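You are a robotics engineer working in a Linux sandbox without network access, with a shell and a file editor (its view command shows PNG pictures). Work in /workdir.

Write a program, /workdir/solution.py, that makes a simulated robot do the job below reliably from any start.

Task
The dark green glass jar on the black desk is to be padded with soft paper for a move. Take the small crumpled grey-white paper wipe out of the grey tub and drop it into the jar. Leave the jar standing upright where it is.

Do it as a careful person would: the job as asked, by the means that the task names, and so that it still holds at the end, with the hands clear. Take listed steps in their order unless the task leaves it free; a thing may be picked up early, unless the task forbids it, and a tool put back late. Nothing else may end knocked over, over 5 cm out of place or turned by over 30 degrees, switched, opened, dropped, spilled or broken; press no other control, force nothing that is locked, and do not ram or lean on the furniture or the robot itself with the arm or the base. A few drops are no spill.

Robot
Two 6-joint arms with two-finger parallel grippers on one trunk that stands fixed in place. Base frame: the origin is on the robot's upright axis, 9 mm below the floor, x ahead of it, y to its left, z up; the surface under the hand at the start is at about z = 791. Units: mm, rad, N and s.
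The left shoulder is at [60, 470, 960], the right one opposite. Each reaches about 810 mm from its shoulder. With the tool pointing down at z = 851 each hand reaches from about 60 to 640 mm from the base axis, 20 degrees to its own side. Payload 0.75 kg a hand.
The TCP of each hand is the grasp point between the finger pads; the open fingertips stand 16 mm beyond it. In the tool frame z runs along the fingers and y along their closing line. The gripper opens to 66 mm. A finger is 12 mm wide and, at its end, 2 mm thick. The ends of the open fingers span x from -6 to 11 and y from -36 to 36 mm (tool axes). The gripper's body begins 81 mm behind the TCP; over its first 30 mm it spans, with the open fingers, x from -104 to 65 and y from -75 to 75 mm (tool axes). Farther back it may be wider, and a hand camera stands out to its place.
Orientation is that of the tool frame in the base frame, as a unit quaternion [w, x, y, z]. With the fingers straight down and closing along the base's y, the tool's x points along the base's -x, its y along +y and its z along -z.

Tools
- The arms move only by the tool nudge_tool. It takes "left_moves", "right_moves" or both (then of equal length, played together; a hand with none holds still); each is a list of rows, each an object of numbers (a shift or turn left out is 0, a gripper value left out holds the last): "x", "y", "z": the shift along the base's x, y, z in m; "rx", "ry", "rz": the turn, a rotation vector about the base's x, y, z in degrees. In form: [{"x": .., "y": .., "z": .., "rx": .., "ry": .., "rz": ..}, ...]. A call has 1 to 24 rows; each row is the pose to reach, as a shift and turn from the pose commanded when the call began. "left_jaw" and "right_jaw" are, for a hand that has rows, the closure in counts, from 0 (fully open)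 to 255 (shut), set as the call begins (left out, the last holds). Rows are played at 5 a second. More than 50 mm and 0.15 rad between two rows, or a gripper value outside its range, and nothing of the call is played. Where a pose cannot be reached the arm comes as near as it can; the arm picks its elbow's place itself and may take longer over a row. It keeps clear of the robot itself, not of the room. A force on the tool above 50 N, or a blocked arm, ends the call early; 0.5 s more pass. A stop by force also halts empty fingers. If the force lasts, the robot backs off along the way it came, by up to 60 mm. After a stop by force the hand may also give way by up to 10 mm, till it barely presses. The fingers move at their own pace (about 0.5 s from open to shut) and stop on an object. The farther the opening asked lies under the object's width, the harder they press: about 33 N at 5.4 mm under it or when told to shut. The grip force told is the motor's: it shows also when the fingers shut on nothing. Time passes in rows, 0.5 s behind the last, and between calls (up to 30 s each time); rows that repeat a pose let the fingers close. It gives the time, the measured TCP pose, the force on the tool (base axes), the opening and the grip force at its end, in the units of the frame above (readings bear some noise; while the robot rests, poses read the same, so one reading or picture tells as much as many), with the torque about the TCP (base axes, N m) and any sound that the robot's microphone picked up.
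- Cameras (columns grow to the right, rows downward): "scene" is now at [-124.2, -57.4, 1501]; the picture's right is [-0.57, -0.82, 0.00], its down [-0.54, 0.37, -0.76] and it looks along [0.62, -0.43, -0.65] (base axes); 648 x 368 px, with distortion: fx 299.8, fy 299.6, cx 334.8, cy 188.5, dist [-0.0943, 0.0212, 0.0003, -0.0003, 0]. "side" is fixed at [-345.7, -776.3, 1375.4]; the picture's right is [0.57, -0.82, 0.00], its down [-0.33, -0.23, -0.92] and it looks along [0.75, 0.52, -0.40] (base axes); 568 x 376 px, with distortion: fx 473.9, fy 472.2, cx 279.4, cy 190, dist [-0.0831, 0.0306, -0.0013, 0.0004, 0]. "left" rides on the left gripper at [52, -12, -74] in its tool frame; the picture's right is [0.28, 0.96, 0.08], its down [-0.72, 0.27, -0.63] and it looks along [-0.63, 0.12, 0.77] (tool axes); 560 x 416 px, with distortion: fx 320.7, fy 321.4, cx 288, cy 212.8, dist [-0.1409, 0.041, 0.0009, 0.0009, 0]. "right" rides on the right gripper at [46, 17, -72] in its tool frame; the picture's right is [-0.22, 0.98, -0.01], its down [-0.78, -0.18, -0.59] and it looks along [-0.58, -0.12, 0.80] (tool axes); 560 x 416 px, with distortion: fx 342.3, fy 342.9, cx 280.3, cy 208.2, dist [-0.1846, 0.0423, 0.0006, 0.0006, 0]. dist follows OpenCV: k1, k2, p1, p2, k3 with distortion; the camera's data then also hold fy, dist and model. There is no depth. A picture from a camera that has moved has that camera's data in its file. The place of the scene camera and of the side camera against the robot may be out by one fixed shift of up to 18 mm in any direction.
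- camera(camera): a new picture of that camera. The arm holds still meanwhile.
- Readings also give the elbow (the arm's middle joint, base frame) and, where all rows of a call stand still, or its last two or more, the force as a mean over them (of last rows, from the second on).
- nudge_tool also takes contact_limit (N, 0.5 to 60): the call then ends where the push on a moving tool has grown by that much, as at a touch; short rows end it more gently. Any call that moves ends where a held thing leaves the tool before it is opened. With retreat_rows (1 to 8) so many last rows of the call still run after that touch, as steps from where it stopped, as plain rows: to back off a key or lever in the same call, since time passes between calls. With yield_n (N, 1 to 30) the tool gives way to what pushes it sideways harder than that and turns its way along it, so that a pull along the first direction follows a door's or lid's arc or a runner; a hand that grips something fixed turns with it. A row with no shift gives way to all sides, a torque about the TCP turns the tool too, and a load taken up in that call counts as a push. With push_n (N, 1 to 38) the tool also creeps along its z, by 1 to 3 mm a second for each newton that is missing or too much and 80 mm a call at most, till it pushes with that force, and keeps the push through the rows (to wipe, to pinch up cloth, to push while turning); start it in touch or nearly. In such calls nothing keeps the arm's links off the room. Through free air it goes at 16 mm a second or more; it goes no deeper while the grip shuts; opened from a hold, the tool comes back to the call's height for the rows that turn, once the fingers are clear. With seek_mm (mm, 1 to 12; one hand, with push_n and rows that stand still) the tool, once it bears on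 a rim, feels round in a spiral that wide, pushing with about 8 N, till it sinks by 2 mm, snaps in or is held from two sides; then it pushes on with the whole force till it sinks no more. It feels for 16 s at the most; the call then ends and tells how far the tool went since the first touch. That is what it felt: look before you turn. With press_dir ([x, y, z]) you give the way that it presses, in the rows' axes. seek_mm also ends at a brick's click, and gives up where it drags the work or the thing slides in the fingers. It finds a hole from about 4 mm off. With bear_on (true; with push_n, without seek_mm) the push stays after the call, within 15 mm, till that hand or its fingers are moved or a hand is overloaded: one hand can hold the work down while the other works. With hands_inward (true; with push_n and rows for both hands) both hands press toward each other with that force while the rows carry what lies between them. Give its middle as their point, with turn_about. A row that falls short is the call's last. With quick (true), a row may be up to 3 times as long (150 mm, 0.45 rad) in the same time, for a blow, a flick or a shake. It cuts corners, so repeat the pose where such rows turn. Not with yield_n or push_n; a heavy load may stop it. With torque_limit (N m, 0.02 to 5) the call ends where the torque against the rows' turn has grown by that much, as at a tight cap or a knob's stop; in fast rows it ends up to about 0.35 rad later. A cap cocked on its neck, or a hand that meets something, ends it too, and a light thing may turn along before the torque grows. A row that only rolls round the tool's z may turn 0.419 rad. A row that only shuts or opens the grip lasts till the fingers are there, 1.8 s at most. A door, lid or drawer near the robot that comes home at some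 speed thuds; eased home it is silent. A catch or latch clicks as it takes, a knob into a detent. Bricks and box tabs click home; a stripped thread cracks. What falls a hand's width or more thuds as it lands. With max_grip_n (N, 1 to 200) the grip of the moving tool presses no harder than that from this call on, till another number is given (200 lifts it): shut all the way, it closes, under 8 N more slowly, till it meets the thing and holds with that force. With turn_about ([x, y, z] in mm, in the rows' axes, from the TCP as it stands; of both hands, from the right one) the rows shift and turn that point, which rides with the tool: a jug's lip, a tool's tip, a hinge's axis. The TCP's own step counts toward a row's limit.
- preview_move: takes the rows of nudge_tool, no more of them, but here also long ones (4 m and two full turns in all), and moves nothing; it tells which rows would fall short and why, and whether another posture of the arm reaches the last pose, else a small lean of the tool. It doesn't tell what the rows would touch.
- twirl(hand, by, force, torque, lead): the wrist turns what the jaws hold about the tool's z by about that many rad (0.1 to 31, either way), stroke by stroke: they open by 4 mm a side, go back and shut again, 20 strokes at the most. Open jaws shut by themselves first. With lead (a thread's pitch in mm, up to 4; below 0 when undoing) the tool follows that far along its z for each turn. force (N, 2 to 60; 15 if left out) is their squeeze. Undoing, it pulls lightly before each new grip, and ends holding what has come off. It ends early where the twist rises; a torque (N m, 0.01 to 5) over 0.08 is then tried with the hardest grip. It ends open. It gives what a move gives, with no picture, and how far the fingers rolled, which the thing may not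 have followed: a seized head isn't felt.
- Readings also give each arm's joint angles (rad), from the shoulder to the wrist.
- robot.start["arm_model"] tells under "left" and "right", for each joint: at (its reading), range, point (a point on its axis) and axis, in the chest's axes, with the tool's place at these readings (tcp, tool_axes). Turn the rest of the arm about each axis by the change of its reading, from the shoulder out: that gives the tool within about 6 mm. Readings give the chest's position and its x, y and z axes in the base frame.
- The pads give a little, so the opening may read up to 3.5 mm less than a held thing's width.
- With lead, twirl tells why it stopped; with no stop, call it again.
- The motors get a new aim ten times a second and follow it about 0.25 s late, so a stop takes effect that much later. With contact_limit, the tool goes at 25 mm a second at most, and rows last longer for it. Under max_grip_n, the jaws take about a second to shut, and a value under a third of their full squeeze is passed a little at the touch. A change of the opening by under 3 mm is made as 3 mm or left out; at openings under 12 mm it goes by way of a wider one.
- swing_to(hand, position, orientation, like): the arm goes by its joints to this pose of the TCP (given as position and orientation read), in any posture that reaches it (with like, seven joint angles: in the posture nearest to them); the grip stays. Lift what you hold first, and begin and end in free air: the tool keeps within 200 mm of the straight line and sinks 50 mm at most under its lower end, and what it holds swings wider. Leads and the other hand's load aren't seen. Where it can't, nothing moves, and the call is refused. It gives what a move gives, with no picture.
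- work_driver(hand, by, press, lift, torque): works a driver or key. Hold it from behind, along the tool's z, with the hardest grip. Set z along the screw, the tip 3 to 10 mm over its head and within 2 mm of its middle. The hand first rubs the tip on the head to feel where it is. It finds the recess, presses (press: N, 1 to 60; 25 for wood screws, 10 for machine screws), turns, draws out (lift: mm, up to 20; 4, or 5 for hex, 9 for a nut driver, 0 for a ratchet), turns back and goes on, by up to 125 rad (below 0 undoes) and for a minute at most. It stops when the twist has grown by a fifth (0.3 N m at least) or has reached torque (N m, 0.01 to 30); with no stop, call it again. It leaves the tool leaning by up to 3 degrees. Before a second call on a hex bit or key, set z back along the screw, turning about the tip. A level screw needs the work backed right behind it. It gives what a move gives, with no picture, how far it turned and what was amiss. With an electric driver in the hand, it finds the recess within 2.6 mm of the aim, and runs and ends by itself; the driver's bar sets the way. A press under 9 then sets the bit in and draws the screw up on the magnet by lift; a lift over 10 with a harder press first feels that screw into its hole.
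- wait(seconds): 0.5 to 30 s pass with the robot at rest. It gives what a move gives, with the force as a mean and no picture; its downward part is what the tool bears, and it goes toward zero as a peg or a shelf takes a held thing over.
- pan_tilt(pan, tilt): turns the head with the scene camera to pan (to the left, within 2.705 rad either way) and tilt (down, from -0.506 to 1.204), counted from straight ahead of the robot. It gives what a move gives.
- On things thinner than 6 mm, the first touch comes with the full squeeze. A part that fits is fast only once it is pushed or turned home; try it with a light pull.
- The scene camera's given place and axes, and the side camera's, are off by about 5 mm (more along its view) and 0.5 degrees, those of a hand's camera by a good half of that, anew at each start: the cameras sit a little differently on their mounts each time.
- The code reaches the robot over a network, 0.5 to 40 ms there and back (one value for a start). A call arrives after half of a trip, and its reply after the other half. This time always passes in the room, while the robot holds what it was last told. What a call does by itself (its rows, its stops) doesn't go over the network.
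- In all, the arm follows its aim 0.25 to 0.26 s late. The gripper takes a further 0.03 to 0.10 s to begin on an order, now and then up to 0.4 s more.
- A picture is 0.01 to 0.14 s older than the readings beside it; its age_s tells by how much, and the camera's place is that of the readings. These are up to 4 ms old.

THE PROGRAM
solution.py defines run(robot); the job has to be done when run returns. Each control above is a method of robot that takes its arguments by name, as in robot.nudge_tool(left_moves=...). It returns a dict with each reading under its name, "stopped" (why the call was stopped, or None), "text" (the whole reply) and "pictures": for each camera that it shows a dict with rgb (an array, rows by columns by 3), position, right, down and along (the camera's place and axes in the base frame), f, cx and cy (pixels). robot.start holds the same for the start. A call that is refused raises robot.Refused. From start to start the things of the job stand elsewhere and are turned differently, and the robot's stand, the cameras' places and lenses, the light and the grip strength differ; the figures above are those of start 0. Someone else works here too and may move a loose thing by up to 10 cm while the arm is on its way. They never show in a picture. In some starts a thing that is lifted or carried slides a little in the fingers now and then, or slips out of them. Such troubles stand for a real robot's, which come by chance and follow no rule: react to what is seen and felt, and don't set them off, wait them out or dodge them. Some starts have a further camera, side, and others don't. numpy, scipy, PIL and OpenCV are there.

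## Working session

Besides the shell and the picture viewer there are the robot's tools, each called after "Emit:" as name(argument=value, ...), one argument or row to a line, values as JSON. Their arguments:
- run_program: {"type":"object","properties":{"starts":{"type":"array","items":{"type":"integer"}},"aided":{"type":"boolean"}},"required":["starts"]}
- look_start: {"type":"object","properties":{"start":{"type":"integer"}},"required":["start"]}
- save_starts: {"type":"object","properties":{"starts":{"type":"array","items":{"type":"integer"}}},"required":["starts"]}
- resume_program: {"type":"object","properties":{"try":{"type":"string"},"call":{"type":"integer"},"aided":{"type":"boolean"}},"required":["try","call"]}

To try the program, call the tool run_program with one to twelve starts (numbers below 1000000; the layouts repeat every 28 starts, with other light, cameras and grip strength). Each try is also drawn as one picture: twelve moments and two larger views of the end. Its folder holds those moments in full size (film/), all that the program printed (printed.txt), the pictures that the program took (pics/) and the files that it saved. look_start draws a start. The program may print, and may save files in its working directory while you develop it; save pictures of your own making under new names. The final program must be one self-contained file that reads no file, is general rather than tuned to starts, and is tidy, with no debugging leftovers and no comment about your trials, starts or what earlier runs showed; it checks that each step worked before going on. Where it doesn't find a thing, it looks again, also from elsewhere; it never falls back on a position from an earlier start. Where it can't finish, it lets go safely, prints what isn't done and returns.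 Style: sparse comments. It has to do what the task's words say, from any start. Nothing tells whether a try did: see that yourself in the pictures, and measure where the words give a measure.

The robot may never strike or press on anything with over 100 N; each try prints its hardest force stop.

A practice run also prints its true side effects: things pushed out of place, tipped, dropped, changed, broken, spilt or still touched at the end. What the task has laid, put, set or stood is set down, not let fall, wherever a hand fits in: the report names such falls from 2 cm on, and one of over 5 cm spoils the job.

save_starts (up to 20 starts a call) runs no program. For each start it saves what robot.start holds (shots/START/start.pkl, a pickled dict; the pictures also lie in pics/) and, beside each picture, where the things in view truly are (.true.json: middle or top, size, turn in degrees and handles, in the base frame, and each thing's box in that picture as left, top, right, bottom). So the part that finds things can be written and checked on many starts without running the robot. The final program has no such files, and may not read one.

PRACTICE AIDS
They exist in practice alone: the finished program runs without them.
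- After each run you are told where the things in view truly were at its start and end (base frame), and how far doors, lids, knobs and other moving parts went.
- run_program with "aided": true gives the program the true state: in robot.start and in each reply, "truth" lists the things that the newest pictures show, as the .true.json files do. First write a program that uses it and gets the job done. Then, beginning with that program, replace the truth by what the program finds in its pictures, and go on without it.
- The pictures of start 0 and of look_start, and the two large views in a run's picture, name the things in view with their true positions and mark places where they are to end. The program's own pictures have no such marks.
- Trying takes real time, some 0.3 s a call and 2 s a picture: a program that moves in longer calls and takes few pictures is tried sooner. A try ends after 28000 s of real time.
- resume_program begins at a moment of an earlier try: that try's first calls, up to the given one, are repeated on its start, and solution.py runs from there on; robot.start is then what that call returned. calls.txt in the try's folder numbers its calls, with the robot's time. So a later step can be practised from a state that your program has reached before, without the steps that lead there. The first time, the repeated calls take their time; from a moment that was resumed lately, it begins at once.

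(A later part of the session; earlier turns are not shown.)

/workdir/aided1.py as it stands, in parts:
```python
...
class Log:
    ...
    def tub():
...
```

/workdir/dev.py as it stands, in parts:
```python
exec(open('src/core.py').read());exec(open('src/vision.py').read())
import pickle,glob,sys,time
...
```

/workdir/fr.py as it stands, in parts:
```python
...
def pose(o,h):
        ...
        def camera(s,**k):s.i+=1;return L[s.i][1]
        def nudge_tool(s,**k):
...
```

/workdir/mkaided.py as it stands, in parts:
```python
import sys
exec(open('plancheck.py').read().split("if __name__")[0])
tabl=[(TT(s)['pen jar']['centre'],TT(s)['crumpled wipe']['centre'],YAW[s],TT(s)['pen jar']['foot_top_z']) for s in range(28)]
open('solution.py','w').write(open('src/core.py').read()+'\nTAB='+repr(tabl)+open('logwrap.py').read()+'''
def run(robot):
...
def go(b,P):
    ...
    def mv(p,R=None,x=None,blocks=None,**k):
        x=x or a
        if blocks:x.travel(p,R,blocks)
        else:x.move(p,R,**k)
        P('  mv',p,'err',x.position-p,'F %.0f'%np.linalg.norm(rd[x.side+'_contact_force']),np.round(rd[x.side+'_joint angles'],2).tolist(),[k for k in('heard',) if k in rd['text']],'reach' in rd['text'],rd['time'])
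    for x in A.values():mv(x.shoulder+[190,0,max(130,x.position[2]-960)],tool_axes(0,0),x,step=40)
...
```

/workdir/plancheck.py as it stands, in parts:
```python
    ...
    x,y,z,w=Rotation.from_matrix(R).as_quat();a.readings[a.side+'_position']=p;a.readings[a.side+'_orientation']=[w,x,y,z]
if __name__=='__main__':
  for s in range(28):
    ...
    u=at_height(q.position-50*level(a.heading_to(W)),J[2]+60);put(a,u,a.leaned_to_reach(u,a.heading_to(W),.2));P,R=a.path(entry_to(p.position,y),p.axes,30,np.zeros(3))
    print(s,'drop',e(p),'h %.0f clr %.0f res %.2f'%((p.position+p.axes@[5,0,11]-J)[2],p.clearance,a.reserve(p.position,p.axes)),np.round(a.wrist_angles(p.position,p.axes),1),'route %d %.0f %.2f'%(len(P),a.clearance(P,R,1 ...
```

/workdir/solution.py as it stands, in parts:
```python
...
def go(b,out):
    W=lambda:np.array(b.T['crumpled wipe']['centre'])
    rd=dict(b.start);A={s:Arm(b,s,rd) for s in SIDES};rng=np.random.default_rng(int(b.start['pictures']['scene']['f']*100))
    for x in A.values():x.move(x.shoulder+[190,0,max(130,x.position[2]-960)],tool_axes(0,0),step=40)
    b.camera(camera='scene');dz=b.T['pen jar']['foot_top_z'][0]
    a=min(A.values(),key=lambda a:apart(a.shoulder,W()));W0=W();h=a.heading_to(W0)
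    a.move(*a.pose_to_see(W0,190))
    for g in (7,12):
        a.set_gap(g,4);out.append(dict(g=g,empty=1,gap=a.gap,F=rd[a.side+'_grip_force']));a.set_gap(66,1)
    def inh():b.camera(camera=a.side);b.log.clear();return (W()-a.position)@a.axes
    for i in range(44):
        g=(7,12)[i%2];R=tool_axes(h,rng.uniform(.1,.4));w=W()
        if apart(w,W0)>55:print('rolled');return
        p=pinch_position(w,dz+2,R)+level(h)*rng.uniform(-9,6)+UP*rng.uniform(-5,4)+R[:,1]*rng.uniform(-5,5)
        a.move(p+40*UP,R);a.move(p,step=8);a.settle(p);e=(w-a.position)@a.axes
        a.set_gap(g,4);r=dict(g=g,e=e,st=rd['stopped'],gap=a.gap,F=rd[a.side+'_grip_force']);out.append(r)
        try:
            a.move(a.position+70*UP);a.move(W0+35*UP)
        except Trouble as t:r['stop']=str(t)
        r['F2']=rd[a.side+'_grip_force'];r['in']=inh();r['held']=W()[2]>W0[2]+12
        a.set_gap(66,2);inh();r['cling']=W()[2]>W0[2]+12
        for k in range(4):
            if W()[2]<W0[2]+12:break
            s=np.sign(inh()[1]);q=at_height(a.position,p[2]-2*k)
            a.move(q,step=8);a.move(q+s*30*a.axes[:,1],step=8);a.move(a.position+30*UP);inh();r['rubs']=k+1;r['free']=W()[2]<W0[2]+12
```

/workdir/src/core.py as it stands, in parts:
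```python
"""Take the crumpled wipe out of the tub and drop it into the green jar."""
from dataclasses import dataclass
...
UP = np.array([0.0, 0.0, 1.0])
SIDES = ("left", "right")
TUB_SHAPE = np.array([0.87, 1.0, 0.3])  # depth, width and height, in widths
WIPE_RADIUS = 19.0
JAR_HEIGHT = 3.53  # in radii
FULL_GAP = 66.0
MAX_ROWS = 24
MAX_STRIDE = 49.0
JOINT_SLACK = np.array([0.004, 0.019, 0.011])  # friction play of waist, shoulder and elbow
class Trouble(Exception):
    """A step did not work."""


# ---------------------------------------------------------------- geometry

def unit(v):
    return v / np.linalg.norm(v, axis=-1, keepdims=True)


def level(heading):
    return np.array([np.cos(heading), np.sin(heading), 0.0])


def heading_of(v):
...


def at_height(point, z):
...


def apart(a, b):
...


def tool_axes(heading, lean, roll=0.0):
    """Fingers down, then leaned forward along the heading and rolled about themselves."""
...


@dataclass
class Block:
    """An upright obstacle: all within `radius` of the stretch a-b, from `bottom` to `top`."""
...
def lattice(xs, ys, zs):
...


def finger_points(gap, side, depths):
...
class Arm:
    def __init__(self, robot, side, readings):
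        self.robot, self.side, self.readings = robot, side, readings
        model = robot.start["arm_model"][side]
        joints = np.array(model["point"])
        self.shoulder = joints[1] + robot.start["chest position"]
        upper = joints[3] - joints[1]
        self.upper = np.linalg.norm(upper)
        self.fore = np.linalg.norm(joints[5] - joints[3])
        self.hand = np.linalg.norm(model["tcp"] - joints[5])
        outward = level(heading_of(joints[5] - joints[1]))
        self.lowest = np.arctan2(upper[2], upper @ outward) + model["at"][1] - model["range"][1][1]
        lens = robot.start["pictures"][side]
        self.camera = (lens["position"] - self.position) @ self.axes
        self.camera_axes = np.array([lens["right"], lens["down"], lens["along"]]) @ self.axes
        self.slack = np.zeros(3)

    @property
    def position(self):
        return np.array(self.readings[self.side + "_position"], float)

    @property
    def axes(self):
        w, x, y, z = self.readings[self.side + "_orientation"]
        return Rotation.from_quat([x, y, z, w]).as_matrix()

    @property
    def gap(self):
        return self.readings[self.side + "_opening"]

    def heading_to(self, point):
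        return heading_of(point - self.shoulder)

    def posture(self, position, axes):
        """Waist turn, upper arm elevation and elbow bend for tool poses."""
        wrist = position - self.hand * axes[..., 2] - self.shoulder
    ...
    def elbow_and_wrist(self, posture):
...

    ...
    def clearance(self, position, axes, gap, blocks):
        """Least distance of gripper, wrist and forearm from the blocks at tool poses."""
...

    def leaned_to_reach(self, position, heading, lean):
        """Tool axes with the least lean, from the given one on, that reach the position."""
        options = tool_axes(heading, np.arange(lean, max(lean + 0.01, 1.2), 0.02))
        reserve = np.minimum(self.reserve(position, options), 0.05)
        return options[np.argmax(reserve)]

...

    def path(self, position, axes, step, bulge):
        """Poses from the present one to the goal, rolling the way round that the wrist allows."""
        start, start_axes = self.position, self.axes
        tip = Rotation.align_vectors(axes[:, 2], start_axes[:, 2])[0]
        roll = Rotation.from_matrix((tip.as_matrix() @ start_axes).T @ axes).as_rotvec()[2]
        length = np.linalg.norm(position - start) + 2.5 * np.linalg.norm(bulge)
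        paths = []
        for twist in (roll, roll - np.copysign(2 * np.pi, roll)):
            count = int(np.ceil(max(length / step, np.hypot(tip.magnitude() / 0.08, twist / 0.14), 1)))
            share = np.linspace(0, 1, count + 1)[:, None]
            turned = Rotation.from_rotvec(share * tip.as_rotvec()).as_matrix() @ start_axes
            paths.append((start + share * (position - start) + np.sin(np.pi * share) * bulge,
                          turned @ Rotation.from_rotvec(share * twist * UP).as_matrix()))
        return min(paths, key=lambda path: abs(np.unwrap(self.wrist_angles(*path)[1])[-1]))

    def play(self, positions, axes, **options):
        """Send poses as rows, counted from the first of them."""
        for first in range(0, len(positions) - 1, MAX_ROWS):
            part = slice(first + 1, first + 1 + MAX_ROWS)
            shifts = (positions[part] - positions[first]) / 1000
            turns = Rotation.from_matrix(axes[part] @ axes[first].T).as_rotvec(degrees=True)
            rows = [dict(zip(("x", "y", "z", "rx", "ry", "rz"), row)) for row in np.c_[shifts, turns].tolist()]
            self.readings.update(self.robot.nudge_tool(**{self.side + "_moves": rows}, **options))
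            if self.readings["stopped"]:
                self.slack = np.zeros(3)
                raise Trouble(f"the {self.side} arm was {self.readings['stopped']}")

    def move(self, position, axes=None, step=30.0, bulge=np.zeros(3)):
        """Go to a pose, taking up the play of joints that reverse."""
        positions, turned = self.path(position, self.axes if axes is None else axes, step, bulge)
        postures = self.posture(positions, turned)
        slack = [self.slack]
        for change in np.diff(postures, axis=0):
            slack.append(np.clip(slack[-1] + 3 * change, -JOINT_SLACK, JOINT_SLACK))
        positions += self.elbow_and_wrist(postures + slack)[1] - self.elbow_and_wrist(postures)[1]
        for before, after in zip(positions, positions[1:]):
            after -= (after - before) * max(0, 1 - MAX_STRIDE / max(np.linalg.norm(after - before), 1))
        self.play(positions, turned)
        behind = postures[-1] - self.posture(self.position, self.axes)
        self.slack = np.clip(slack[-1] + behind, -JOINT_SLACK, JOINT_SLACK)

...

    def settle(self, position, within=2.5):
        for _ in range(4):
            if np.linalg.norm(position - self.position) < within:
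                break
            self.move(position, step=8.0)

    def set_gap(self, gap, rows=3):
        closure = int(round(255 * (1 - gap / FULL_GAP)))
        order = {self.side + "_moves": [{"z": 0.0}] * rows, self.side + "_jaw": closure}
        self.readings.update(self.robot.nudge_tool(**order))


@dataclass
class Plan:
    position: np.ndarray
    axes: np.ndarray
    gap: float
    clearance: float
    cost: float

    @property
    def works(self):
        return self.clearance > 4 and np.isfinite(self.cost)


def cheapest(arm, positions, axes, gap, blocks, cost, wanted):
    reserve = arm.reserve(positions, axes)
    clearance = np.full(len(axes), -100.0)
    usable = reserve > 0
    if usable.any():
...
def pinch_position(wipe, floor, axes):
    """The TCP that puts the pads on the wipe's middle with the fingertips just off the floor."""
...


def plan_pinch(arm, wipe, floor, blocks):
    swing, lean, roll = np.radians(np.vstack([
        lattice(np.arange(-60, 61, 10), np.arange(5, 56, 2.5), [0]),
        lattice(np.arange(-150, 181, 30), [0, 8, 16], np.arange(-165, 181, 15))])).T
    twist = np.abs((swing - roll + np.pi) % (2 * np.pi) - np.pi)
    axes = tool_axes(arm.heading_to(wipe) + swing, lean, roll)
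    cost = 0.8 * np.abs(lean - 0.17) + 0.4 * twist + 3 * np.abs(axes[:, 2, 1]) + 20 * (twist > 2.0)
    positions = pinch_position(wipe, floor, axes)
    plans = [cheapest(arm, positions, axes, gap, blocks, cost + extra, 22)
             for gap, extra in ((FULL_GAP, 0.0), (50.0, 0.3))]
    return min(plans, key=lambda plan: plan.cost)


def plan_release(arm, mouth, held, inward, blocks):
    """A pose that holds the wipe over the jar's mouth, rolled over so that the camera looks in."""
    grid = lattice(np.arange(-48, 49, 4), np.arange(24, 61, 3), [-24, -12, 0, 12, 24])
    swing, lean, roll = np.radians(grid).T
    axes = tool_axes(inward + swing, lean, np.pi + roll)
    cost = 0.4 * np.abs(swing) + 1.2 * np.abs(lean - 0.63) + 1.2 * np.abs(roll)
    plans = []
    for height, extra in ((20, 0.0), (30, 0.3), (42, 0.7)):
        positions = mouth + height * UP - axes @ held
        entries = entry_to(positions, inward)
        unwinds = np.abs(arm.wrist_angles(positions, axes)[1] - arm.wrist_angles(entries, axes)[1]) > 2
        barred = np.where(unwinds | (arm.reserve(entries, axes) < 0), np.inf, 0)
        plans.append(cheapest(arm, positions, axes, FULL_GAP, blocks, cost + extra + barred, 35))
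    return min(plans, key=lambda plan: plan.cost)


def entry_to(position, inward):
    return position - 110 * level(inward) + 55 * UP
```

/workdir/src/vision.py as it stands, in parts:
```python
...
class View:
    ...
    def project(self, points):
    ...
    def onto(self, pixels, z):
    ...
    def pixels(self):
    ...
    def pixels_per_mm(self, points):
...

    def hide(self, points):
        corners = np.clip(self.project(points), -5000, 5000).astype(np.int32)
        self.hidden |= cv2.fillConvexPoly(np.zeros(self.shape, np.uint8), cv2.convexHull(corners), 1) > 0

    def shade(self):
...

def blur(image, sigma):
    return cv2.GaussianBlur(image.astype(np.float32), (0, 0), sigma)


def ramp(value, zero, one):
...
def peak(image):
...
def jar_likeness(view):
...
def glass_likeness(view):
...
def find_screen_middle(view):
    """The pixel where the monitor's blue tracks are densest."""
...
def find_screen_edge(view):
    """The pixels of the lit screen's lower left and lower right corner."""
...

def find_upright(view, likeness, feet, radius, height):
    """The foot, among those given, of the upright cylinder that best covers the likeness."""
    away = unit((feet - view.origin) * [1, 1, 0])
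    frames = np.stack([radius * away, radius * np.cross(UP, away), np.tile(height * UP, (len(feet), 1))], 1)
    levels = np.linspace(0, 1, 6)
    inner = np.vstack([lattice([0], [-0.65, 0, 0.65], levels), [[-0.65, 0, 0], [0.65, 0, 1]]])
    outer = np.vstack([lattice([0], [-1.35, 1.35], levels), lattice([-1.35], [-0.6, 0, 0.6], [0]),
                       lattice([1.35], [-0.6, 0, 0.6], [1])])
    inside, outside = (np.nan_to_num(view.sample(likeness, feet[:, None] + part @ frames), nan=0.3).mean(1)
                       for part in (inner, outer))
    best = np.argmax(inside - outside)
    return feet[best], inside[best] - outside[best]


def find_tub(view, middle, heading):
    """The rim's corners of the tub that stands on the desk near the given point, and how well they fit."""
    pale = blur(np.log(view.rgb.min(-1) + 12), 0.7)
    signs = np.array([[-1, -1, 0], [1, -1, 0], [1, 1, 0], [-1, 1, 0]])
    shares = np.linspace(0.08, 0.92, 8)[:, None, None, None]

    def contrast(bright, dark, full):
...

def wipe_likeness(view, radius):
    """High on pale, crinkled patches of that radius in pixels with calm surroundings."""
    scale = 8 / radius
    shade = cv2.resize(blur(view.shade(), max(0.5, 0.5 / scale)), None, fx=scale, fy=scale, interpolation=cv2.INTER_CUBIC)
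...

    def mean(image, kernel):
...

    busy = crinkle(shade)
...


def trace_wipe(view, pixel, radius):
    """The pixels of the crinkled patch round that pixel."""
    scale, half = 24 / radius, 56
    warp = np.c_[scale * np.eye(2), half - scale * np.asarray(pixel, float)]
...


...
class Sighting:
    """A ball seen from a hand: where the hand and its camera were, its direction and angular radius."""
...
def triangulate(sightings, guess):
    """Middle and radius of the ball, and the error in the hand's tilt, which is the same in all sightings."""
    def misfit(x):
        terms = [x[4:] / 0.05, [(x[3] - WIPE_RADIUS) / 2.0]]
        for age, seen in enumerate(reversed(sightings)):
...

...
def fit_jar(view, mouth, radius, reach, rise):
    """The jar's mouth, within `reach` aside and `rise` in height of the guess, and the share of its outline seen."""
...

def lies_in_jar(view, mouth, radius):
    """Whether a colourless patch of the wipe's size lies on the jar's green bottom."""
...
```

View /workdir/pics/m.png

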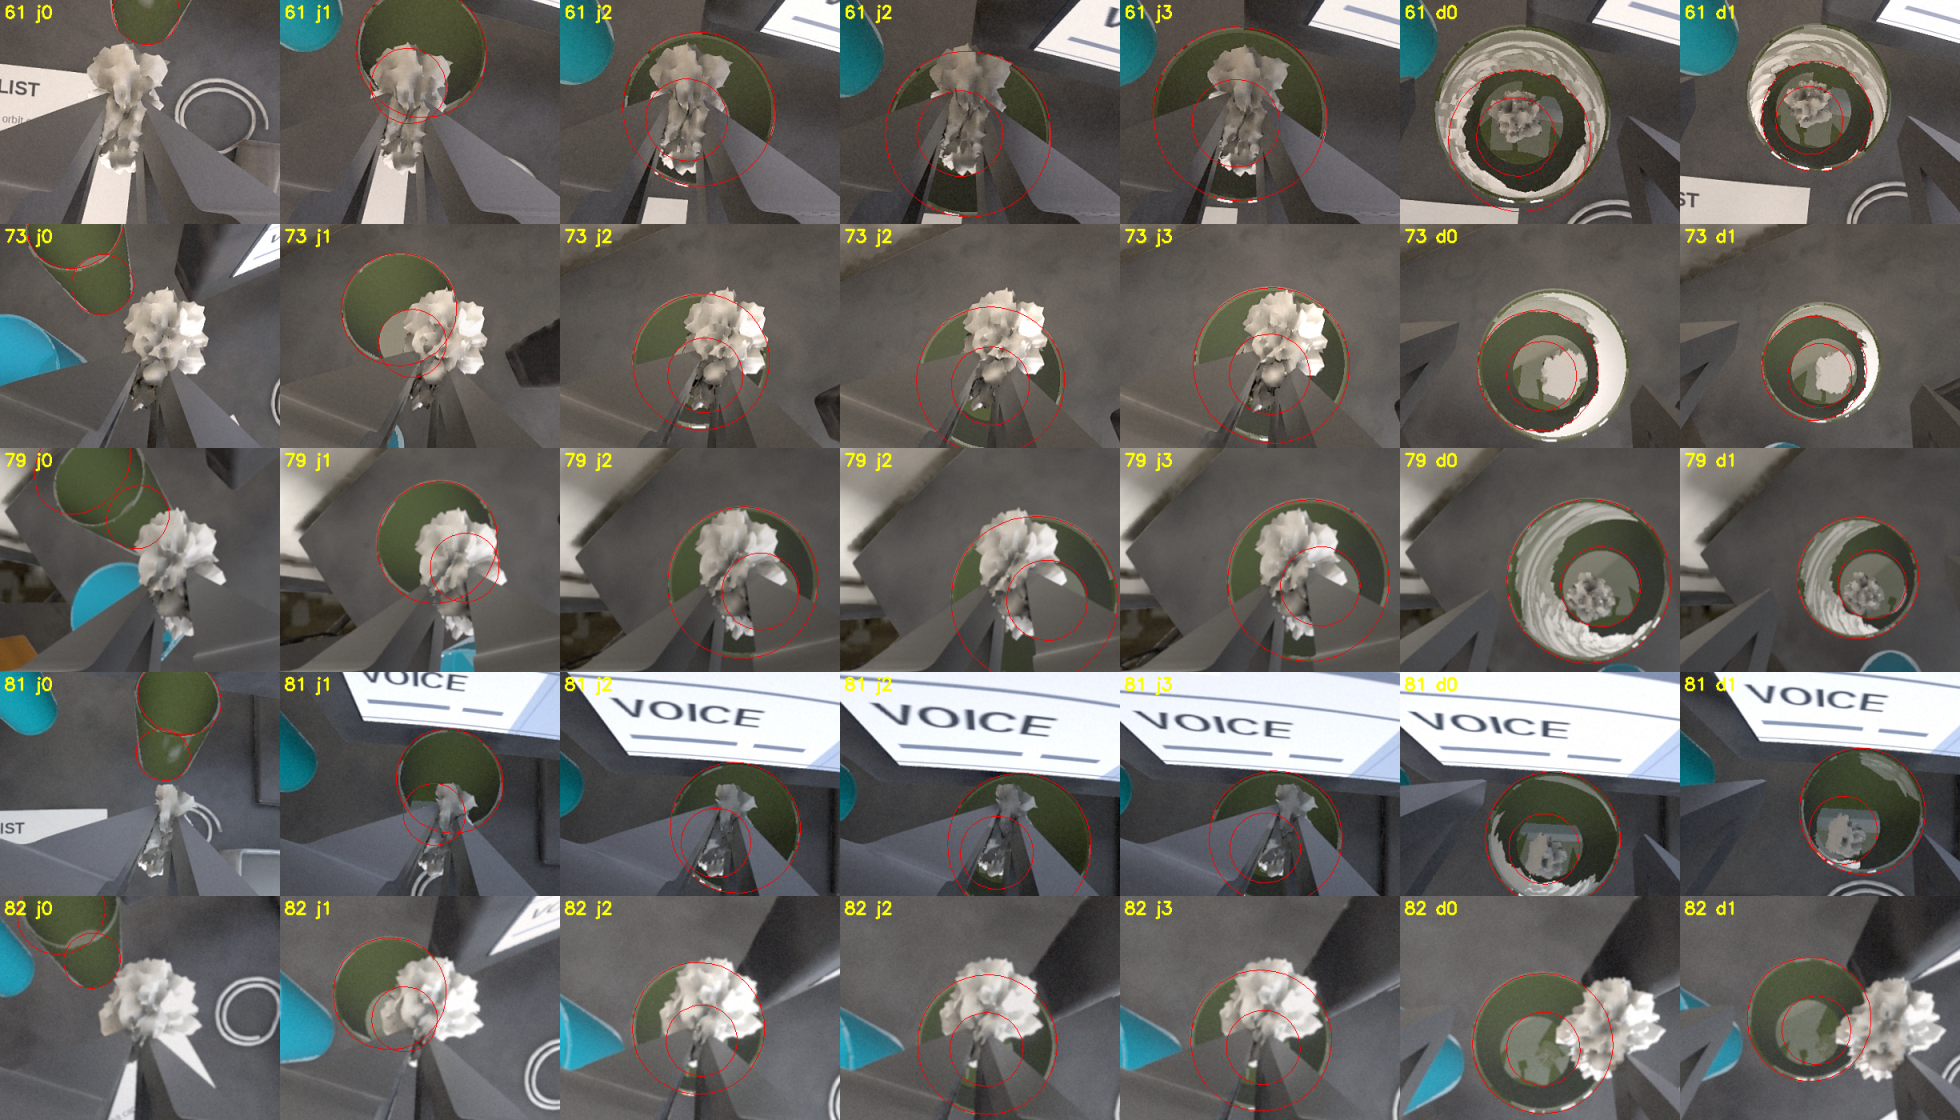

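```bash
cd /workdir && cp -r src src_old && python - <<'EOF'
c=open('src/core.py').read()
c=c.replace("MAX_ROWS = 24\n","HOLD_GAP = 11.0\nTIGHT_GAP = 5.0\nMAX_ROWS = 24\n")
c=c.replace('''        self.slack = np.zeros(3)

    @property
    def position''','''        self.slack = np.zeros(3)
        self.loaded = False

    @property
    def position''')
c=c.replace('''    def heading_to(self, point):''','''    @property
    def squeezes(self):
        return self.readings[self.side + "_grip_force"] > 0.45

    def look(self):
        view = take_picture(self.robot, self.side)
        for side in (-1, 1):
            view.hide(self.position + finger_points(self.gap, side, [16, -10, -35, -50]) @ self.axes.T)
        return view

    def heading_to(self, point):''')
a=c.index('    def leaned_to_reach');b=c.index('    def path(')
c=c[:a]+'''    def miss(self, origin, rays, position, axes):
        """By how much the rays pass the arm at a tool pose."""
        elbow, wrist = self.elbow_and_wrist(self.posture(position, axes))
        hand = position + np.array([[0, 0, -5], [0, 0, -60], [-25, 0, -110]]) @ axes.T
        balls = np.vstack([np.linspace(self.shoulder, elbow, 7), np.linspace(elbow, wrist, 7), hand]) - origin
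        along = np.maximum(rays @ balls.T, 0)
        radii = np.r_[np.full(7, 42), np.full(7, 52), 42, 75, 85]
        return (np.sqrt(np.maximum(np.sum(balls ** 2, 1) - along ** 2, 0)) - radii).min(-1)

    def stands(self, toward):
        """Drawn-in poses, more or less facing the given point."""
        headings = self.heading_to(toward) + np.radians(np.arange(-50, 36, 17))
        return [(self.shoulder + 200 * level(heading) + 140 * UP, tool_axes(heading, 0.0)) for heading in headings]

    def pose_to_see(self, target, height, aside, blocks):
        """The most upright free pose, at least so high over the target, that shows it past the fingertips."""
        axes = tool_axes(self.heading_to(target), np.arange(0.05, 0.8, 0.02))
        sight = axes @ ([0.0, 0.0, 30.0] - self.camera)
        lens = axes @ self.camera
        for raised in range(0, 121, 20):
            positions = target - lens + sight * (height + raised + lens[:, 2:]) / sight[:, 2:] + aside * axes[..., 1]
            reserve = np.minimum(self.reserve(positions, axes), 0.07)
            reserve[self.clearance(positions, axes, FULL_GAP, blocks) < 40] = -1
            if reserve.max() > 0:
                return positions[np.argmax(reserve)], axes[np.argmax(reserve)]
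        raise OutOfReach(f"the {self.side} hand cannot get a view of the wipe")

'''+c[b:]
a=c.index('    def play(');b=c.index('    def settle')
c=c[:a]+'''    def detour(self, position, axes, blocks):
        """How far the way to a pose should bulge to keep off the blocks."""
        positions, turned = self.path(position, axes, 30.0, np.zeros(3))
        arch = np.sin(np.linspace(0, np.pi, len(positions)))[:, None]

        def risk(bulge):
            way = positions + arch * bulge
            near = np.maximum(40 - self.clearance(way, turned, self.gap, blocks), 0)
            short = np.maximum(-self.reserve(way, turned), 0)
            return np.mean(near ** 2) + 1e4 * np.mean(short) + 0.3 * np.linalg.norm(bulge)

        offsets = [-110, -50, 0, 50, 110]
        return min(lattice(offsets, offsets, [0, 60]), key=risk)

    def play(self, positions, axes):
        """Send poses as rows, counted from the first of them; tell whether all were played."""
        for first in range(0, len(positions) - 1, MAX_ROWS):
            part = slice(first + 1, first + 1 + MAX_ROWS)
            shifts = (positions[part] - positions[first]) / 1000
            turns = Rotation.from_matrix(axes[part] @ axes[first].T).as_rotvec(degrees=True)
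            rows = [dict(zip(("x", "y", "z", "rx", "ry", "rz"), row)) for row in np.c_[shifts, turns].tolist()]
            self.readings.update(self.robot.nudge_tool(**{self.side + "_moves": rows}))
            stopped = self.readings["stopped"]
            if stopped and "left the tool" not in stopped:
                raise Trouble(f"the {self.side} arm was {stopped}")
            self.check_hold()
            if stopped:
                return False
        return True

    def move(self, position, axes=None, step=30.0, blocks=()):
        """Go to a pose, taking up the play of joints that reverse."""
        axes = self.axes if axes is None else axes
        for _ in range(8):
            bulge = self.detour(position, axes, blocks) if blocks else np.zeros(3)
            positions, turned = self.path(position, axes, step, bulge)
            postures = self.posture(positions, turned)
            slack, self.slack = [self.slack], np.zeros(3)
            for change in np.diff(postures, axis=0):
                slack.append(np.clip(slack[-1] + 3 * change, -JOINT_SLACK, JOINT_SLACK))
            positions += self.elbow_and_wrist(postures + slack)[1] - self.elbow_and_wrist(postures)[1]
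            for before, after in zip(positions, positions[1:]):
                after -= (after - before) * max(0, 1 - MAX_STRIDE / max(np.linalg.norm(after - before), 1))
            if self.play(positions, turned):
                behind = postures[-1] - self.posture(self.position, self.axes)
                self.slack = np.clip(slack[-1] + behind, -JOINT_SLACK, JOINT_SLACK)
                return
        raise Trouble(f"the {self.side} arm keeps being stopped")

'''+c[b:]
c=c.replace('''        self.readings.update(self.robot.nudge_tool(**order))
''','''        self.readings.update(self.robot.nudge_tool(**order))

    def grip(self):
        self.set_gap(HOLD_GAP)
        self.loaded = True
        self.check_hold()

    def check_hold(self):
        if self.loaded and not self.squeezes:
            self.set_gap(TIGHT_GAP)
            self.loaded = self.squeezes
            if not self.loaded:
                raise Slipped("the wipe is not in the fingers")

    def let_go(self, gap=FULL_GAP):
        self.loaded = False
        for _ in range(3):
            if self.gap < gap - 3:
                self.set_gap(gap)
''')
c=c.replace('''    def set_gap(self, gap, rows=3):''','''    def rise(self, z):
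        """Draw the hand back and up to that height."""
        if self.position[2] < z - 10:
            self.move(self.position + min(z - self.position[2], 90) * way_out(self.axes), step=15.0)
        if self.position[2] < z - 25:
            self.move(at_height(self.position - 50 * level(self.heading_to(self.position)), z), step=20.0)

    def set_gap(self, gap, rows=4):''')
c=c.replace('''    """A step did not work."""
''','''    """A step did not work."""


class Slipped(Trouble):
    pass


class OutOfReach(Trouble):
    pass
''')
c=c.replace('''@dataclass
class Block:''','''def way_out(axes):
    return unit(UP - axes[:, 2])


@dataclass
class Block:''')
c=c.replace('''def entry_to(position, inward):
    return position - 110 * level(inward) + 55 * UP''','''def before(position, inward, back=110, up=55):
    return position - back * level(inward) + up * UP''').replace('entry_to(positions','before(positions')
c=c.replace('''for before, after in zip(positions, positions[1:]):
                after -= (after - before) * max(0, 1 - MAX_STRIDE / max(np.linalg.norm(after - before), 1))''','''for last, this in zip(positions, positions[1:]):
                this -= (this - last) * max(0, 1 - MAX_STRIDE / max(np.linalg.norm(this - last), 1))''')
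open('src/core.py','w').write(c)

s=open('src/vision.py').read()
s=s.replace('''def blur(image, sigma):''','''def take_picture(robot, camera):
    return View(robot.camera(camera=camera)["pictures"][camera])


def blur(image, sigma):''')
s=s.replace("terms = [x[4:] / 0.05, [(x[3] - WIPE_RADIUS) / 2.0]]","terms = [x[4:] / 0.05, [(x[3] - WIPE_RADIUS) / 2.0, (x[2] - guess[2]) / 20]]")
open('src/vision.py','w').write(s)
EOF
cat > src/task.py <<'EOF'


# ---------------------------------------------------------------- the workplace

class Overview:
    """The head's picture of the desk, pieced together from where no arm was in the way."""

    def __init__(self, robot, arms):
        self.robot, self.arms = robot, arms
        self.view = self.miss = None
        self.shift = np.zeros(3)
        self.head, self.screen = self.find_monitor()
        self.bearing = heading_of(self.screen - self.head)
        robot.pan_tilt(pan=float(self.bearing) + 0.1, tilt=0.72)

    def find_monitor(self):
        view = View(self.robot.start["pictures"]["scene"])
        for pan in (0.0, 0.9, -0.9, 1.8, -1.8, 0.0):
            middle = find_screen_middle(view)
            if middle is not None:
                return view.origin, view.origin + 1050 * view.rays(middle)
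            self.robot.pan_tilt(pan=pan, tilt=0.6)
            view = take_picture(self.robot, "scene")
        raise Trouble("the desk is not in sight")

    def passes(self, rays):
        return np.min([arm.miss(self.view.origin, rays, arm.position, arm.axes) for arm in self.arms], axis=0)

    def refresh(self):
        old, self.view = self.view, take_picture(self.robot, "scene")
        self.view.origin += self.shift
        miss = np.minimum(self.passes(self.view.rays(self.view.pixels())), 30)
        if old is not None:
            shared, keep = np.minimum(miss, self.miss) > 0, self.miss > miss
            gain = np.median((self.view.rgb[shared] + 1) / (old.rgb[shared] + 1), axis=0)
            self.view.rgb[keep] = np.minimum(gain * old.rgb[keep], 255)
            miss = np.maximum(miss, self.miss)
        self.miss = miss

    def refresh_if_open(self, point):
        is_open = self.passes(unit(point - self.view.origin)) > 30
        if is_open:
            self.refresh()
        return is_open

    def renew(self, blocks):
        """Take the picture anew, drawing in the arms that hide parts of the desk."""
        self.view = None
        self.refresh()
        aside, down, _ = np.radians(lattice(np.arange(-24, 49, 3), np.arange(20, 63, 3), [0])).T
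        rays = tool_axes(self.bearing + aside, np.pi / 2 - down)[:, :, 2]
        unseen = self.passes(rays) < 15
        in_front = [arm for arm in self.arms if level(heading_of(arm.position - self.head)) @ level(self.bearing) > 0.64]
        for _ in range(2):
            moved = False
            for arm in in_front:
                now = arm.miss(self.view.origin, rays, arm.position, arm.axes) < 15
                stands = arm.stands(self.screen)
                hides = np.array([arm.miss(self.view.origin, rays, *stand) < 15 for stand in stands])
                best = np.argmin(hides @ (unseen + 0.1))
                if np.mean(unseen & now & ~hides[best]) > 0.015:
                    arm.move(*stands[best], step=40.0, blocks=blocks)
                    moved = True
            if moved:
                self.refresh()
                unseen &= self.passes(rays) < 15

    def anchor(self, wipe):
        """Shift the head's camera so that it sees the wipe where the hand has found it."""
        view = self.view
        rays = view.rays(view.pixels())
        offsets = wipe - view.origin - rays * (rays @ (wipe - view.origin))[..., None]
        likeness = wipe_likeness(view, wipe) * (np.linalg.norm(offsets + self.shift, axis=-1) < 50)
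        if likeness.max() > 0.5:
            column, row = peak(likeness)
            self.shift += offsets[row, column]
            view.origin += offsets[row, column]


class Desk:
    """Where things stand, as the overview shows it. Lengths in the desk's own frame grow with its scale."""

    def __init__(self, view, z=None):
        self.view = view
        corners = find_screen_edge(view)
        if corners is None:
            raise Trouble("the desk is not in sight")
        scales = np.arange(0.8, 1.2, 0.002)
        self.scale = min(scales, key=lambda scale: abs(
            apart(*view.onto(corners, FLOOR + scale * (DESK_HEIGHT + SCREEN_RISE))) - scale * SCREEN_WIDTH))
        self.z = FLOOR + self.scale * DESK_HEIGHT if z is None else z
        self.scale = (self.scale + (self.z - FLOOR) / DESK_HEIGHT) / 2
        left, right = view.onto(corners, self.z + self.scale * SCREEN_RISE)
        self.inward = heading_of(np.cross(left - right, UP))
        self.corner = at_height(left, self.z)
        self.frame = self.scale * np.array([level(self.inward), unit(left - right), UP])
        self.jar_radius = self.scale * JAR_RADIUS
        foot = self.find_vessel(jar_likeness(view), self.jar_radius)
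        if foot is None:
            raise Trouble("the jar is not in sight")
        self.mouth = foot + JAR_HEIGHT * self.jar_radius * UP
        self.glass = self.find_vessel(glass_likeness(view), self.scale * GLASS_RADIUS)
        self.tub = []

    def place(self, points):
        return self.corner + points @ self.frame

    def covers(self, points):
        local = ((points - self.corner) @ np.linalg.inv(self.frame))[..., :2]
        return np.all((local > DESK_TOP[:, 0]) & (local < DESK_TOP[:, 1]), axis=-1)

    def find_vessel(self, likeness, radius):
        feet = self.place(lattice(np.arange(*DESK_TOP[0], 5), np.arange(*DESK_TOP[1], 5), [0]))
        foot, score = find_upright(self.view, likeness, feet, radius, JAR_HEIGHT * radius)
        return foot if score > 0.4 else None

    def wipe_spots(self, earlier=None):
        """Likely places of the wipe, best first; what is new since the earlier picture counts more."""
        view = self.view
        places = view.onto(view.pixels(), self.z + WIPE_RISE)
        score = wipe_likeness(view, self.place(np.r_[DESK_TOP.mean(1), 0]))
        if earlier is not None:
            change = view.shade() - earlier.shade()
            change = blur(np.abs(blur(change, 1.0) - blur(change, 12.0)), 3.0)
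            score = score + 0.6 * ramp(change, 0.04, 0.2)
        score = score * self.covers(places)
        spots = []
        while len(spots) < 3 and score.max() > 0.5:
            column, row = peak(score)
            spots.append(places[row, column])
            score[np.linalg.norm(places - spots[-1], axis=-1) < 60] = 0
        return spots

    def blocks(self, with_jar=True):
        found = [Block(self.place(np.r_[a, 0]), self.place(np.r_[b, 0]), self.scale * radius,
                       self.z + self.scale * top, self.z + self.scale * bottom)
                 for a, b, radius, top, bottom in FURNITURE]
        found += [Block(corner, self.tub[i - 1], 2, corner[2]) for i, corner in enumerate(self.tub)]
        if self.glass is not None:
            radius = self.scale * GLASS_RADIUS
            found.append(Block(self.glass, self.glass, radius, self.z + JAR_HEIGHT * radius + 5))
        if with_jar:
            found.append(Block(self.mouth, self.mouth, self.jar_radius, self.mouth[2]))
        return found


class WipeTrack:
    """The wipe as one hand's camera has seen it so far."""

    def __init__(self, arm, guess):
        self.arm, self.guess, self.middle = arm, guess, guess
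        self.sightings = []

    @property
    def floor(self):
        return self.middle[2] - WIPE_RISE

    def look(self, reach):
        """Take in one more picture; tell whether it shows the wipe and agrees with the others."""
        view = self.arm.look()
        near = np.linalg.norm(view.onto(view.pixels(), self.middle[2]) - self.middle, axis=-1) < reach
        likeness = wipe_likeness(view, self.middle) * (near & ~view.hidden)
        if likeness.max() < 0.55:
            return False
        patch = trace_wipe(view, peak(likeness), self.middle)
        if self.sightings and not view.shows(patch):
            return True
        rays = view.rays(patch)
        ray = unit(rays.mean(0))
        size = np.sqrt(2 * np.mean(np.sum((rays - ray) ** 2, 1)))
        self.sightings.append(Sighting(self.arm.position, view, ray, size))
        self.middle, self.radius, self.tilt, self.misfit = triangulate(self.sightings, self.guess)
        return self.misfit < 4.5


# ---------------------------------------------------------------- the job

class Job:
    def __init__(self, robot):
        readings = dict(robot.start)
        self.robot = robot
        self.arms = [Arm(robot, side, readings) for side in SIDES]
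        self.overview = self.desk = self.arm = None
        self.first_view = self.tub_middle = self.lost_at = None
        self.needs_relay = False

    def attempt(self):
        """One go at the job from wherever things are now; tell whether it is done."""
        if self.arm is None or not self.arm.loaded:
            spots = self.survey()
            carrier, helper = sorted(self.arms, key=lambda arm: apart(arm.shoulder, self.desk.mouth))
            self.arm, idle = (helper, carrier) if self.needs_relay else (carrier, helper)
            self.stand_aside(idle, spots[0])
            self.pick(self.search(spots))
            if self.needs_relay:
                self.needs_relay = False
                self.set_down_in_tub(self.arms)
                return False
        self.drop()
        return True

    def survey(self):
        """Look the desk over with the head; give the places where the hand should look for the wipe."""
        self.overview = self.overview or Overview(self.robot, self.arms)
        self.overview.renew(self.desk.blocks() if self.desk else ())
        self.desk = Desk(self.overview.view, self.desk and self.desk.z)
        spots = self.desk.wipe_spots(self.first_view)
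        self.first_view = self.first_view or self.overview.view
        self.fit_tub(spots)
        spots += [spot for spot in (self.lost_at, self.tub_middle) if spot is not None]
        return [at_height(spot, self.desk.z + WIPE_RISE) for spot in spots]

    def fit_tub(self, spots):
        desk = self.desk
        known = [] if self.tub_middle is None else [self.tub_middle]
        along = desk.place(lattice([DESK_TOP[0, 0] + 200], np.arange(*DESK_TOP[1], 250) + 125, [0]))
        for guess in [*known, *spots, *along]:
            corners, score = find_tub(desk.view, at_height(guess, desk.z), desk.inward)
            if score > 0.78:
                desk.tub, self.tub_middle = corners, corners.mean(0)
                return
        raise Trouble("the tub is not in sight")

    def stand_aside(self, arm, wipe):
        def room(position):
            return min(apart(position, wipe), apart(position, self.desk.mouth))

        stand = max(arm.stands(self.overview.screen), key=lambda stand: min(room(stand[0]), 460))
        if room(arm.position) < min(room(stand[0]), 460) - 30:
            arm.move(*stand, step=40.0, blocks=self.desk.blocks())

    def search(self, spots):
        self.arm.let_go()
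        for spot in spots:
            track = self.inspect(spot)
            if track is not None:
                self.overview.anchor(track.middle)
                self.desk = Desk(self.overview.view, track.floor - 2)
                self.fit_tub([track.middle])
                return track
        raise Trouble("the wipe is not in sight")

    def inspect(self, spot):
        """Look at a place from three sides; give the wipe's track if it lies there."""
        arm, blocks = self.arm, self.desk.blocks()
        track = WipeTrack(arm, spot)
        outward = 40 if arm.side == "left" else -40
        refreshed = False
        for height, aside, reach in ((210, 0, 170), (155, outward, 70), (130, -outward, 50)):
            arm.move(*arm.pose_to_see(track.middle, height, aside, blocks), blocks=blocks)
            if not track.look(reach):
                return None
            refreshed = refreshed or self.overview.refresh_if_open(track.middle)
        return track if len(track.sightings) > 1 else None

    def pick(self, track):
        arm, blocks = self.arm, self.desk.blocks()
        plan = plan_pinch(arm, track.middle, track.floor, blocks)
        if not plan.works:
            raise OutOfReach(f"the {arm.side} hand cannot get at the wipe")
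        if plan.gap < FULL_GAP:
            arm.set_gap(plan.gap)
        arm.move(plan.position + 85 * way_out(plan.axes), plan.axes, blocks=blocks)
        hover = plan.position + 26 * way_out(plan.axes) + min(plan.clearance / 2, 8) * plan.axes[:, 0]
        arm.move(hover, plan.axes, step=12.0)
        if not track.look(35):
            raise Trouble("the wipe is no longer where it was")
        arm.settle(pinch_position(track.middle, track.floor, arm.axes))
        if not track.look(25):
            raise Trouble("the wipe is not between the fingers")
        arm.settle(pinch_position(track.middle, track.floor, arm.axes), within=4.0)
        self.lost_at = track.middle
        arm.grip()
        arm.rise(self.desk.mouth[2] + 60)

    def set_down_in_tub(self, arms):
        """Lay the wipe where all of these arms can get at it."""
        arm, desk, blocks = self.arm, self.desk, self.desk.blocks()
        shares = np.linspace(0.2, 0.8, 5)
        sides = np.array([desk.tub[1] - desk.tub[0], desk.tub[3] - desk.tub[0], UP])
        spots = at_height(desk.tub[0], desk.z + WIPE_RISE) + lattice(shares, shares, [0]) @ sides
        spot = min(spots, key=lambda spot: sum(plan_pinch(one, spot, desk.z + 4, blocks).cost for one in arms))
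        plan = plan_pinch(arm, spot, desk.z + 4, blocks)
        if not plan.works:
            raise Trouble("there is no room to lay the wipe down")
        arm.move(plan.position + 100 * way_out(plan.axes), plan.axes, blocks=blocks)
        arm.move(plan.position + 20 * way_out(plan.axes), step=15.0)
        arm.settle(plan.position)
        self.lost_at = spot
        arm.let_go(plan.gap)
        arm.rise(desk.mouth[2] + 60)

    def drop(self):
        arm, desk = self.arm, self.desk
        for _ in range(4):
            plan = plan_release(arm, desk.mouth, HELD, desk.inward, desk.blocks(with_jar=False))
            if not plan.works:
                raise Trouble("the hand cannot get over the jar")
            arm.move(before(plan.position, desk.inward), plan.axes, blocks=desk.blocks())
            if self.jar_is_where_planned(plan) and self.centre_over_jar():
                break
            arm.rise(desk.mouth[2] + 70)
        else:
            raise Trouble("the jar does not stay in sight")
        self.lost_at = desk.mouth
        arm.let_go()
        inside = self.sees_wipe_in_jar()
        arm.move(before(arm.position, desk.inward, 10, 30), step=10.0)
        inside = inside or self.sees_wipe_in_jar()
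        arm.move(before(plan.position, desk.inward, 130, 70), step=20.0)
        if not inside:
            raise Trouble("the wipe is not seen in the jar")

    def jar_is_where_planned(self, plan):
        arm, desk = self.arm, self.desk
        for back in (110, 55, 190, 10):
            lookout = before(plan.position, desk.inward, back)
            if apart(arm.position, lookout) > 25:
                arm.move(lookout, step=20.0)
            mouth, seen = fit_jar(arm.look(), desk.mouth, desk.jar_radius, 135, 6)
            if seen > 0.2:
                shift, desk.mouth = apart(mouth, desk.mouth), mouth
                self.height = (plan.position + plan.axes @ HELD)[2] - desk.z - JAR_HEIGHT * desk.jar_radius
                return shift < 35
        raise Trouble("the jar is not in sight")

    def centre_over_jar(self):
        arm, desk = self.arm, self.desk

        def goal():
            return desk.mouth + self.height * UP - arm.axes @ HELD

        for back, up in ((45, 40), (10, 20), (0, 0), (0, 0), (0, 0)):
            arm.move(before(goal(), desk.inward, back, up), step=8.0 + back / 5)
            mouth, seen = fit_jar(arm.look(), desk.mouth, desk.jar_radius, 20 + back, 6 + up / 2)
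            if seen < 0.2:
                return False
            desk.mouth = mouth
            if np.linalg.norm((goal() - arm.position) * [1, 1, 0.5]) < 3.5:
                return True
        return apart(goal(), arm.position) < 7

    def sees_wipe_in_jar(self):
        return lies_in_jar(self.arm.look(), self.desk.mouth, self.desk.jar_radius) > 0.66

    def recover(self, trouble):
        arm = self.arm
        if isinstance(trouble, OutOfReach):
            self.needs_relay = not self.needs_relay
        if isinstance(trouble, Slipped):
            self.lost_at = arm.position
        if arm is not None:
            arm.rise(self.desk.mouth[2] + 80)

    def give_up(self):
        if self.arm is not None and self.arm.loaded:
            try:
                self.set_down_in_tub([self.arm])
            except (Trouble, self.robot.Refused):
                self.arm.let_go()


def run(robot):
    job, trouble = Job(robot), None
    for _ in range(ATTEMPTS):
        try:
            if trouble is not None:
                job.recover(trouble)
            trouble = None
            if job.attempt():
                print("The wipe is in the jar.")
                return
        except (Trouble, robot.Refused) as error:
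            trouble = error
    job.give_up()
    print(f"Not done: the wipe has not been put into the jar ({trouble}).")
EOF
python - <<'EOF'
c=open('/workdir/src/core.py').read()
a=c.index('TUB_SHAPE =');b=c.index('FULL_GAP =')
c=c[:a]+'''ATTEMPTS = 8

# Usual sizes in mm; the workplace's own scale is measured at each run.
FLOOR = 9.0
DESK_HEIGHT = 750.0
SCREEN_WIDTH = 624.0
SCREEN_RISE = 139.0
WIPE_RADIUS = 19.5
WIPE_RISE = 14.0
JAR_RADIUS = 35.0
GLASS_RADIUS = 38.0
JAR_HEIGHT = 3.53  # in radii
TUB_SHAPE = np.array([0.87, 1.0, 0.3])  # depth, width and height, in widths

# Counted inward and to the left from the screen's lower left corner.
DESK_TOP = np.array([[-440, 125], [-620, 250]])
FURNITURE = (  # from, to, radius, top, bottom
    ((20, 9), (20, -650), 15, 540, 0),  # monitor
    ((-102, 258), (193, 258), 30, 470, 0),  # rack beside the desk
    ((-102, 258), (-102, 750), 30, 470, 285),
    ((-302, 289), (193, 289), 30, 150, 0))

HELD = np.array([4.0, 0.0, 11.0])  # the held wipe's middle in the tool frame
'''+c[b:]
open('/workdir/src/core.py','w').write(c)
s=open('/workdir/src/vision.py').read()
s=s.replace('''def wipe_likeness(view, radius):
    """High on pale, crinkled patches of that radius in pixels with calm surroundings."""
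    scale = 8 / radius''','''def wipe_likeness(view, place):
    """High on pale, crinkled patches with calm surroundings, as large as the wipe would be at that place."""
    radius = WIPE_RADIUS * view.pixels_per_mm(place)
    scale = 8.7 / radius''')
s=s.replace('''def trace_wipe(view, pixel, radius):''','''def trace_wipe(view, pixel, place):''').replace("scale, half = 24 / radius, 56","scale, half = 26 / (WIPE_RADIUS * view.pixels_per_mm(place)), 56")
s=s.replace('''    def hide(self, points):''','''    def shows(self, pixels):
        covered = ndimage.map_coordinates(self.hidden.astype(float), pixels.T[::-1], order=0, cval=1)
        return covered.mean() < 0.02

    def hide(self, points):''')
open('/workdir/src/vision.py','w').write(s)
EOF
cat > devtail.py <<'EOF'

import pickle,sys,traceback,time
OPT=@OPT@
class Log:
    def __init__(s,r):
        s.r=r;s.start=r.start;s.Refused=r.Refused;s.log=[('start',{},r.start)];s.T={};s.note(r.start);s.t=0
    def note(s,o):
        t=o.get('truth') or []
        if isinstance(t,dict):t=t.get('things',[])
        for x in t:
            n=x['name']
            if n in s.T and apart(x['centre'],s.T[n]['centre'])>4 and not (n=='crumpled wipe' and G.get('picked')):P('MOVED',n,s.T[n]['centre'],x['centre'],loud=1)
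            s.T[n]=x
    def __getattr__(s,n):
        def f(**k):
            fr=sys._getframe(1);tag=''
            while fr and not tag:
                if isinstance(fr.f_locals.get('self'),Job):tag=fr.f_code.co_name
                fr=fr.f_back
            if 'hook' in G:G['hook'](n,tag,k)
            o=getattr(s.r,n)(**k);s.t=o.get('time',s.t);s.note(o);s.log.append((n+':'+tag,k,dict(o,T=dict(s.T))))
            if o.get('stopped'):P('STOP',tag,o['stopped'][:90],loud='left the tool' not in o['stopped'])
            if 'heard' in o['text']:P('heard',tag,o.get('heard'))
            return o
        return f
G={}
def P(*a,loud=0):
    print('%.0f'%G['b'].t if 'b' in G else 0,*a,file=G['F'])
    if loud:print('%.0f'%G['b'].t,*a)
def spy(owner,name,show,fail=None):
    f=owner[name] if isinstance(owner,dict) else getattr(owner,name)
    def g(*a,**k):
        try:r=f(*a,**k)
        except Exception as e:
            if fail:fail(e)
            raise
        show(r,*a,**k);return r
    if isinstance(owner,dict):owner[name]=g
    else:setattr(owner,name,g)
def tw(n='crumpled wipe'):
    t=G['b'].T.get(n)
    if not t:return np.zeros(3)
    return np.array(t['centre'][:2]+[t['foot_top_z'][1]]) if n=='pen jar' else np.array(t['centre'])
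def dump(job,*a):
    d=job.desk;v=d.view;im=np.ascontiguousarray((255*(v.rgb[...,::-1]/255.)**.7).astype(np.uint8));I=lambda p:v.project(p).round().astype(np.int32)
    for b in d.blocks():cv2.polylines(im,[I(np.array([at_height(b.a,max(b.bottom,d.z)),at_height(b.a,b.top),at_height(b.b,b.top),at_height(b.b,max(b.bottom,d.z))]))],False,(0,0,255))
    cv2.polylines(im,[I(d.place(lattice(DESK_TOP[0],DESK_TOP[1],[0])[[0,1,3,2]]))],True,(0,255,255))
    G['n']=G.get('n',0)+1;cv2.imwrite('desk%d.png'%G['n'],im)
    P('desk z %.0f sc %.3f in %.1f'%(d.z,d.scale,np.degrees(d.inward)),'jar',d.mouth-tw('pen jar'),'shift',job.overview.shift,'glass',d.glass)
spy(Arm,'move',lambda r,a,p,*x,**k:P('  mv',a.side[0],p,'err',a.position-p,'F%.0f'%np.linalg.norm(a.readings[a.side+'_contact_force']),'g',a.gap,a.readings[a.side+'_grip_force'],'REACH'*('reach' in a.readings['text'])))
spy(Arm,'grip',lambda r,a:(G.update(picked=1),P('grip',a.gap,a.readings[a.side+'_grip_force'])))
spy(WipeTrack,'look',lambda r,t,*a:P('look',r,len(t.sightings),t.middle-tw(),'r%.1f'%getattr(t,'radius',0),'m%.1f'%getattr(t,'misfit',0),'tool',(t.middle-t.arm.position)@t.arm.axes))
spy(Job,'fit_tub',lambda r,j,*a:dump(j))
spy(Job,'survey',lambda r,j:P('spots',[(s-tw()).round().tolist() for s in r]))
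spy(Job,'attempt',lambda r,j:P('attempt',r,loud=not r),lambda e:P('TROUBLE',repr(e)[:150],loud=1))
spy(Job,'centre_over_jar',lambda r,j,*a:P('centred',r,tw()-tw('pen jar')))
spy(globals(),'find_tub',lambda r,*a:P('tub %.2f'%r[1]))
spy(globals(),'find_upright',lambda r,*a:P('upright %.2f'%r[1]))
spy(globals(),'fit_jar',lambda r,*a:P('jar',r[0]-tw('pen jar'),'%.2f'%r[1]))
spy(globals(),'lies_in_jar',lambda r,*a:P('inside %.2f'%r))
ang=lambda p:(Rotation.from_matrix(p.axes).as_euler('ZYZ',degrees=True)*[1,-1,1]+[0,180,0]).round()
spy(globals(),'plan_release',lambda r,*a:P('release',ang(r),'clr %.0f'%r.clearance))
spy(globals(),'plan_pinch',lambda r,*a:sys._getframe(2).f_code.co_name[0]!='<' and P('pinch',ang(r),r.gap,'clr %.0f'%r.clearance))
real_run=run
def run(robot):
    np.set_printoptions(suppress=True,precision=1);G.clear();G['F']=open('out.txt','w');G['b']=b=Log(robot)
    try:
        exec(OPT,globals());real_run(b)
    except Exception:print(traceback.format_exc()[-900:])
    finally:P('end cpu %.0f'%time.process_time());pickle.dump(b.log,open('log.pkl','wb'));G['F'].close()
EOF
cat > build.py <<'EOF'
import sys
s=''.join(open(f'/workdir/src/{n}.py').read() for n in('core','vision','task'))
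if len(sys.argv)>1:s+=open('/workdir/devtail.py').read().replace('@OPT@',repr(open(sys.argv[2]).read() if len(sys.argv)>2 else ''))
exec(compile(s,'solution.py','exec'),{'__name__':'__main__'});open('/workdir/solution.py','w').write(s);print('built',s.count('\n'))
EOF
python build.py dev; python -m pyflakes solution.py 2>&1 | head; df -h /workdir | tail -1
```

```text
built 1122
python3.13: No module named pyflakes
/dev/vda        252G  2.5G   79G   4% /
```

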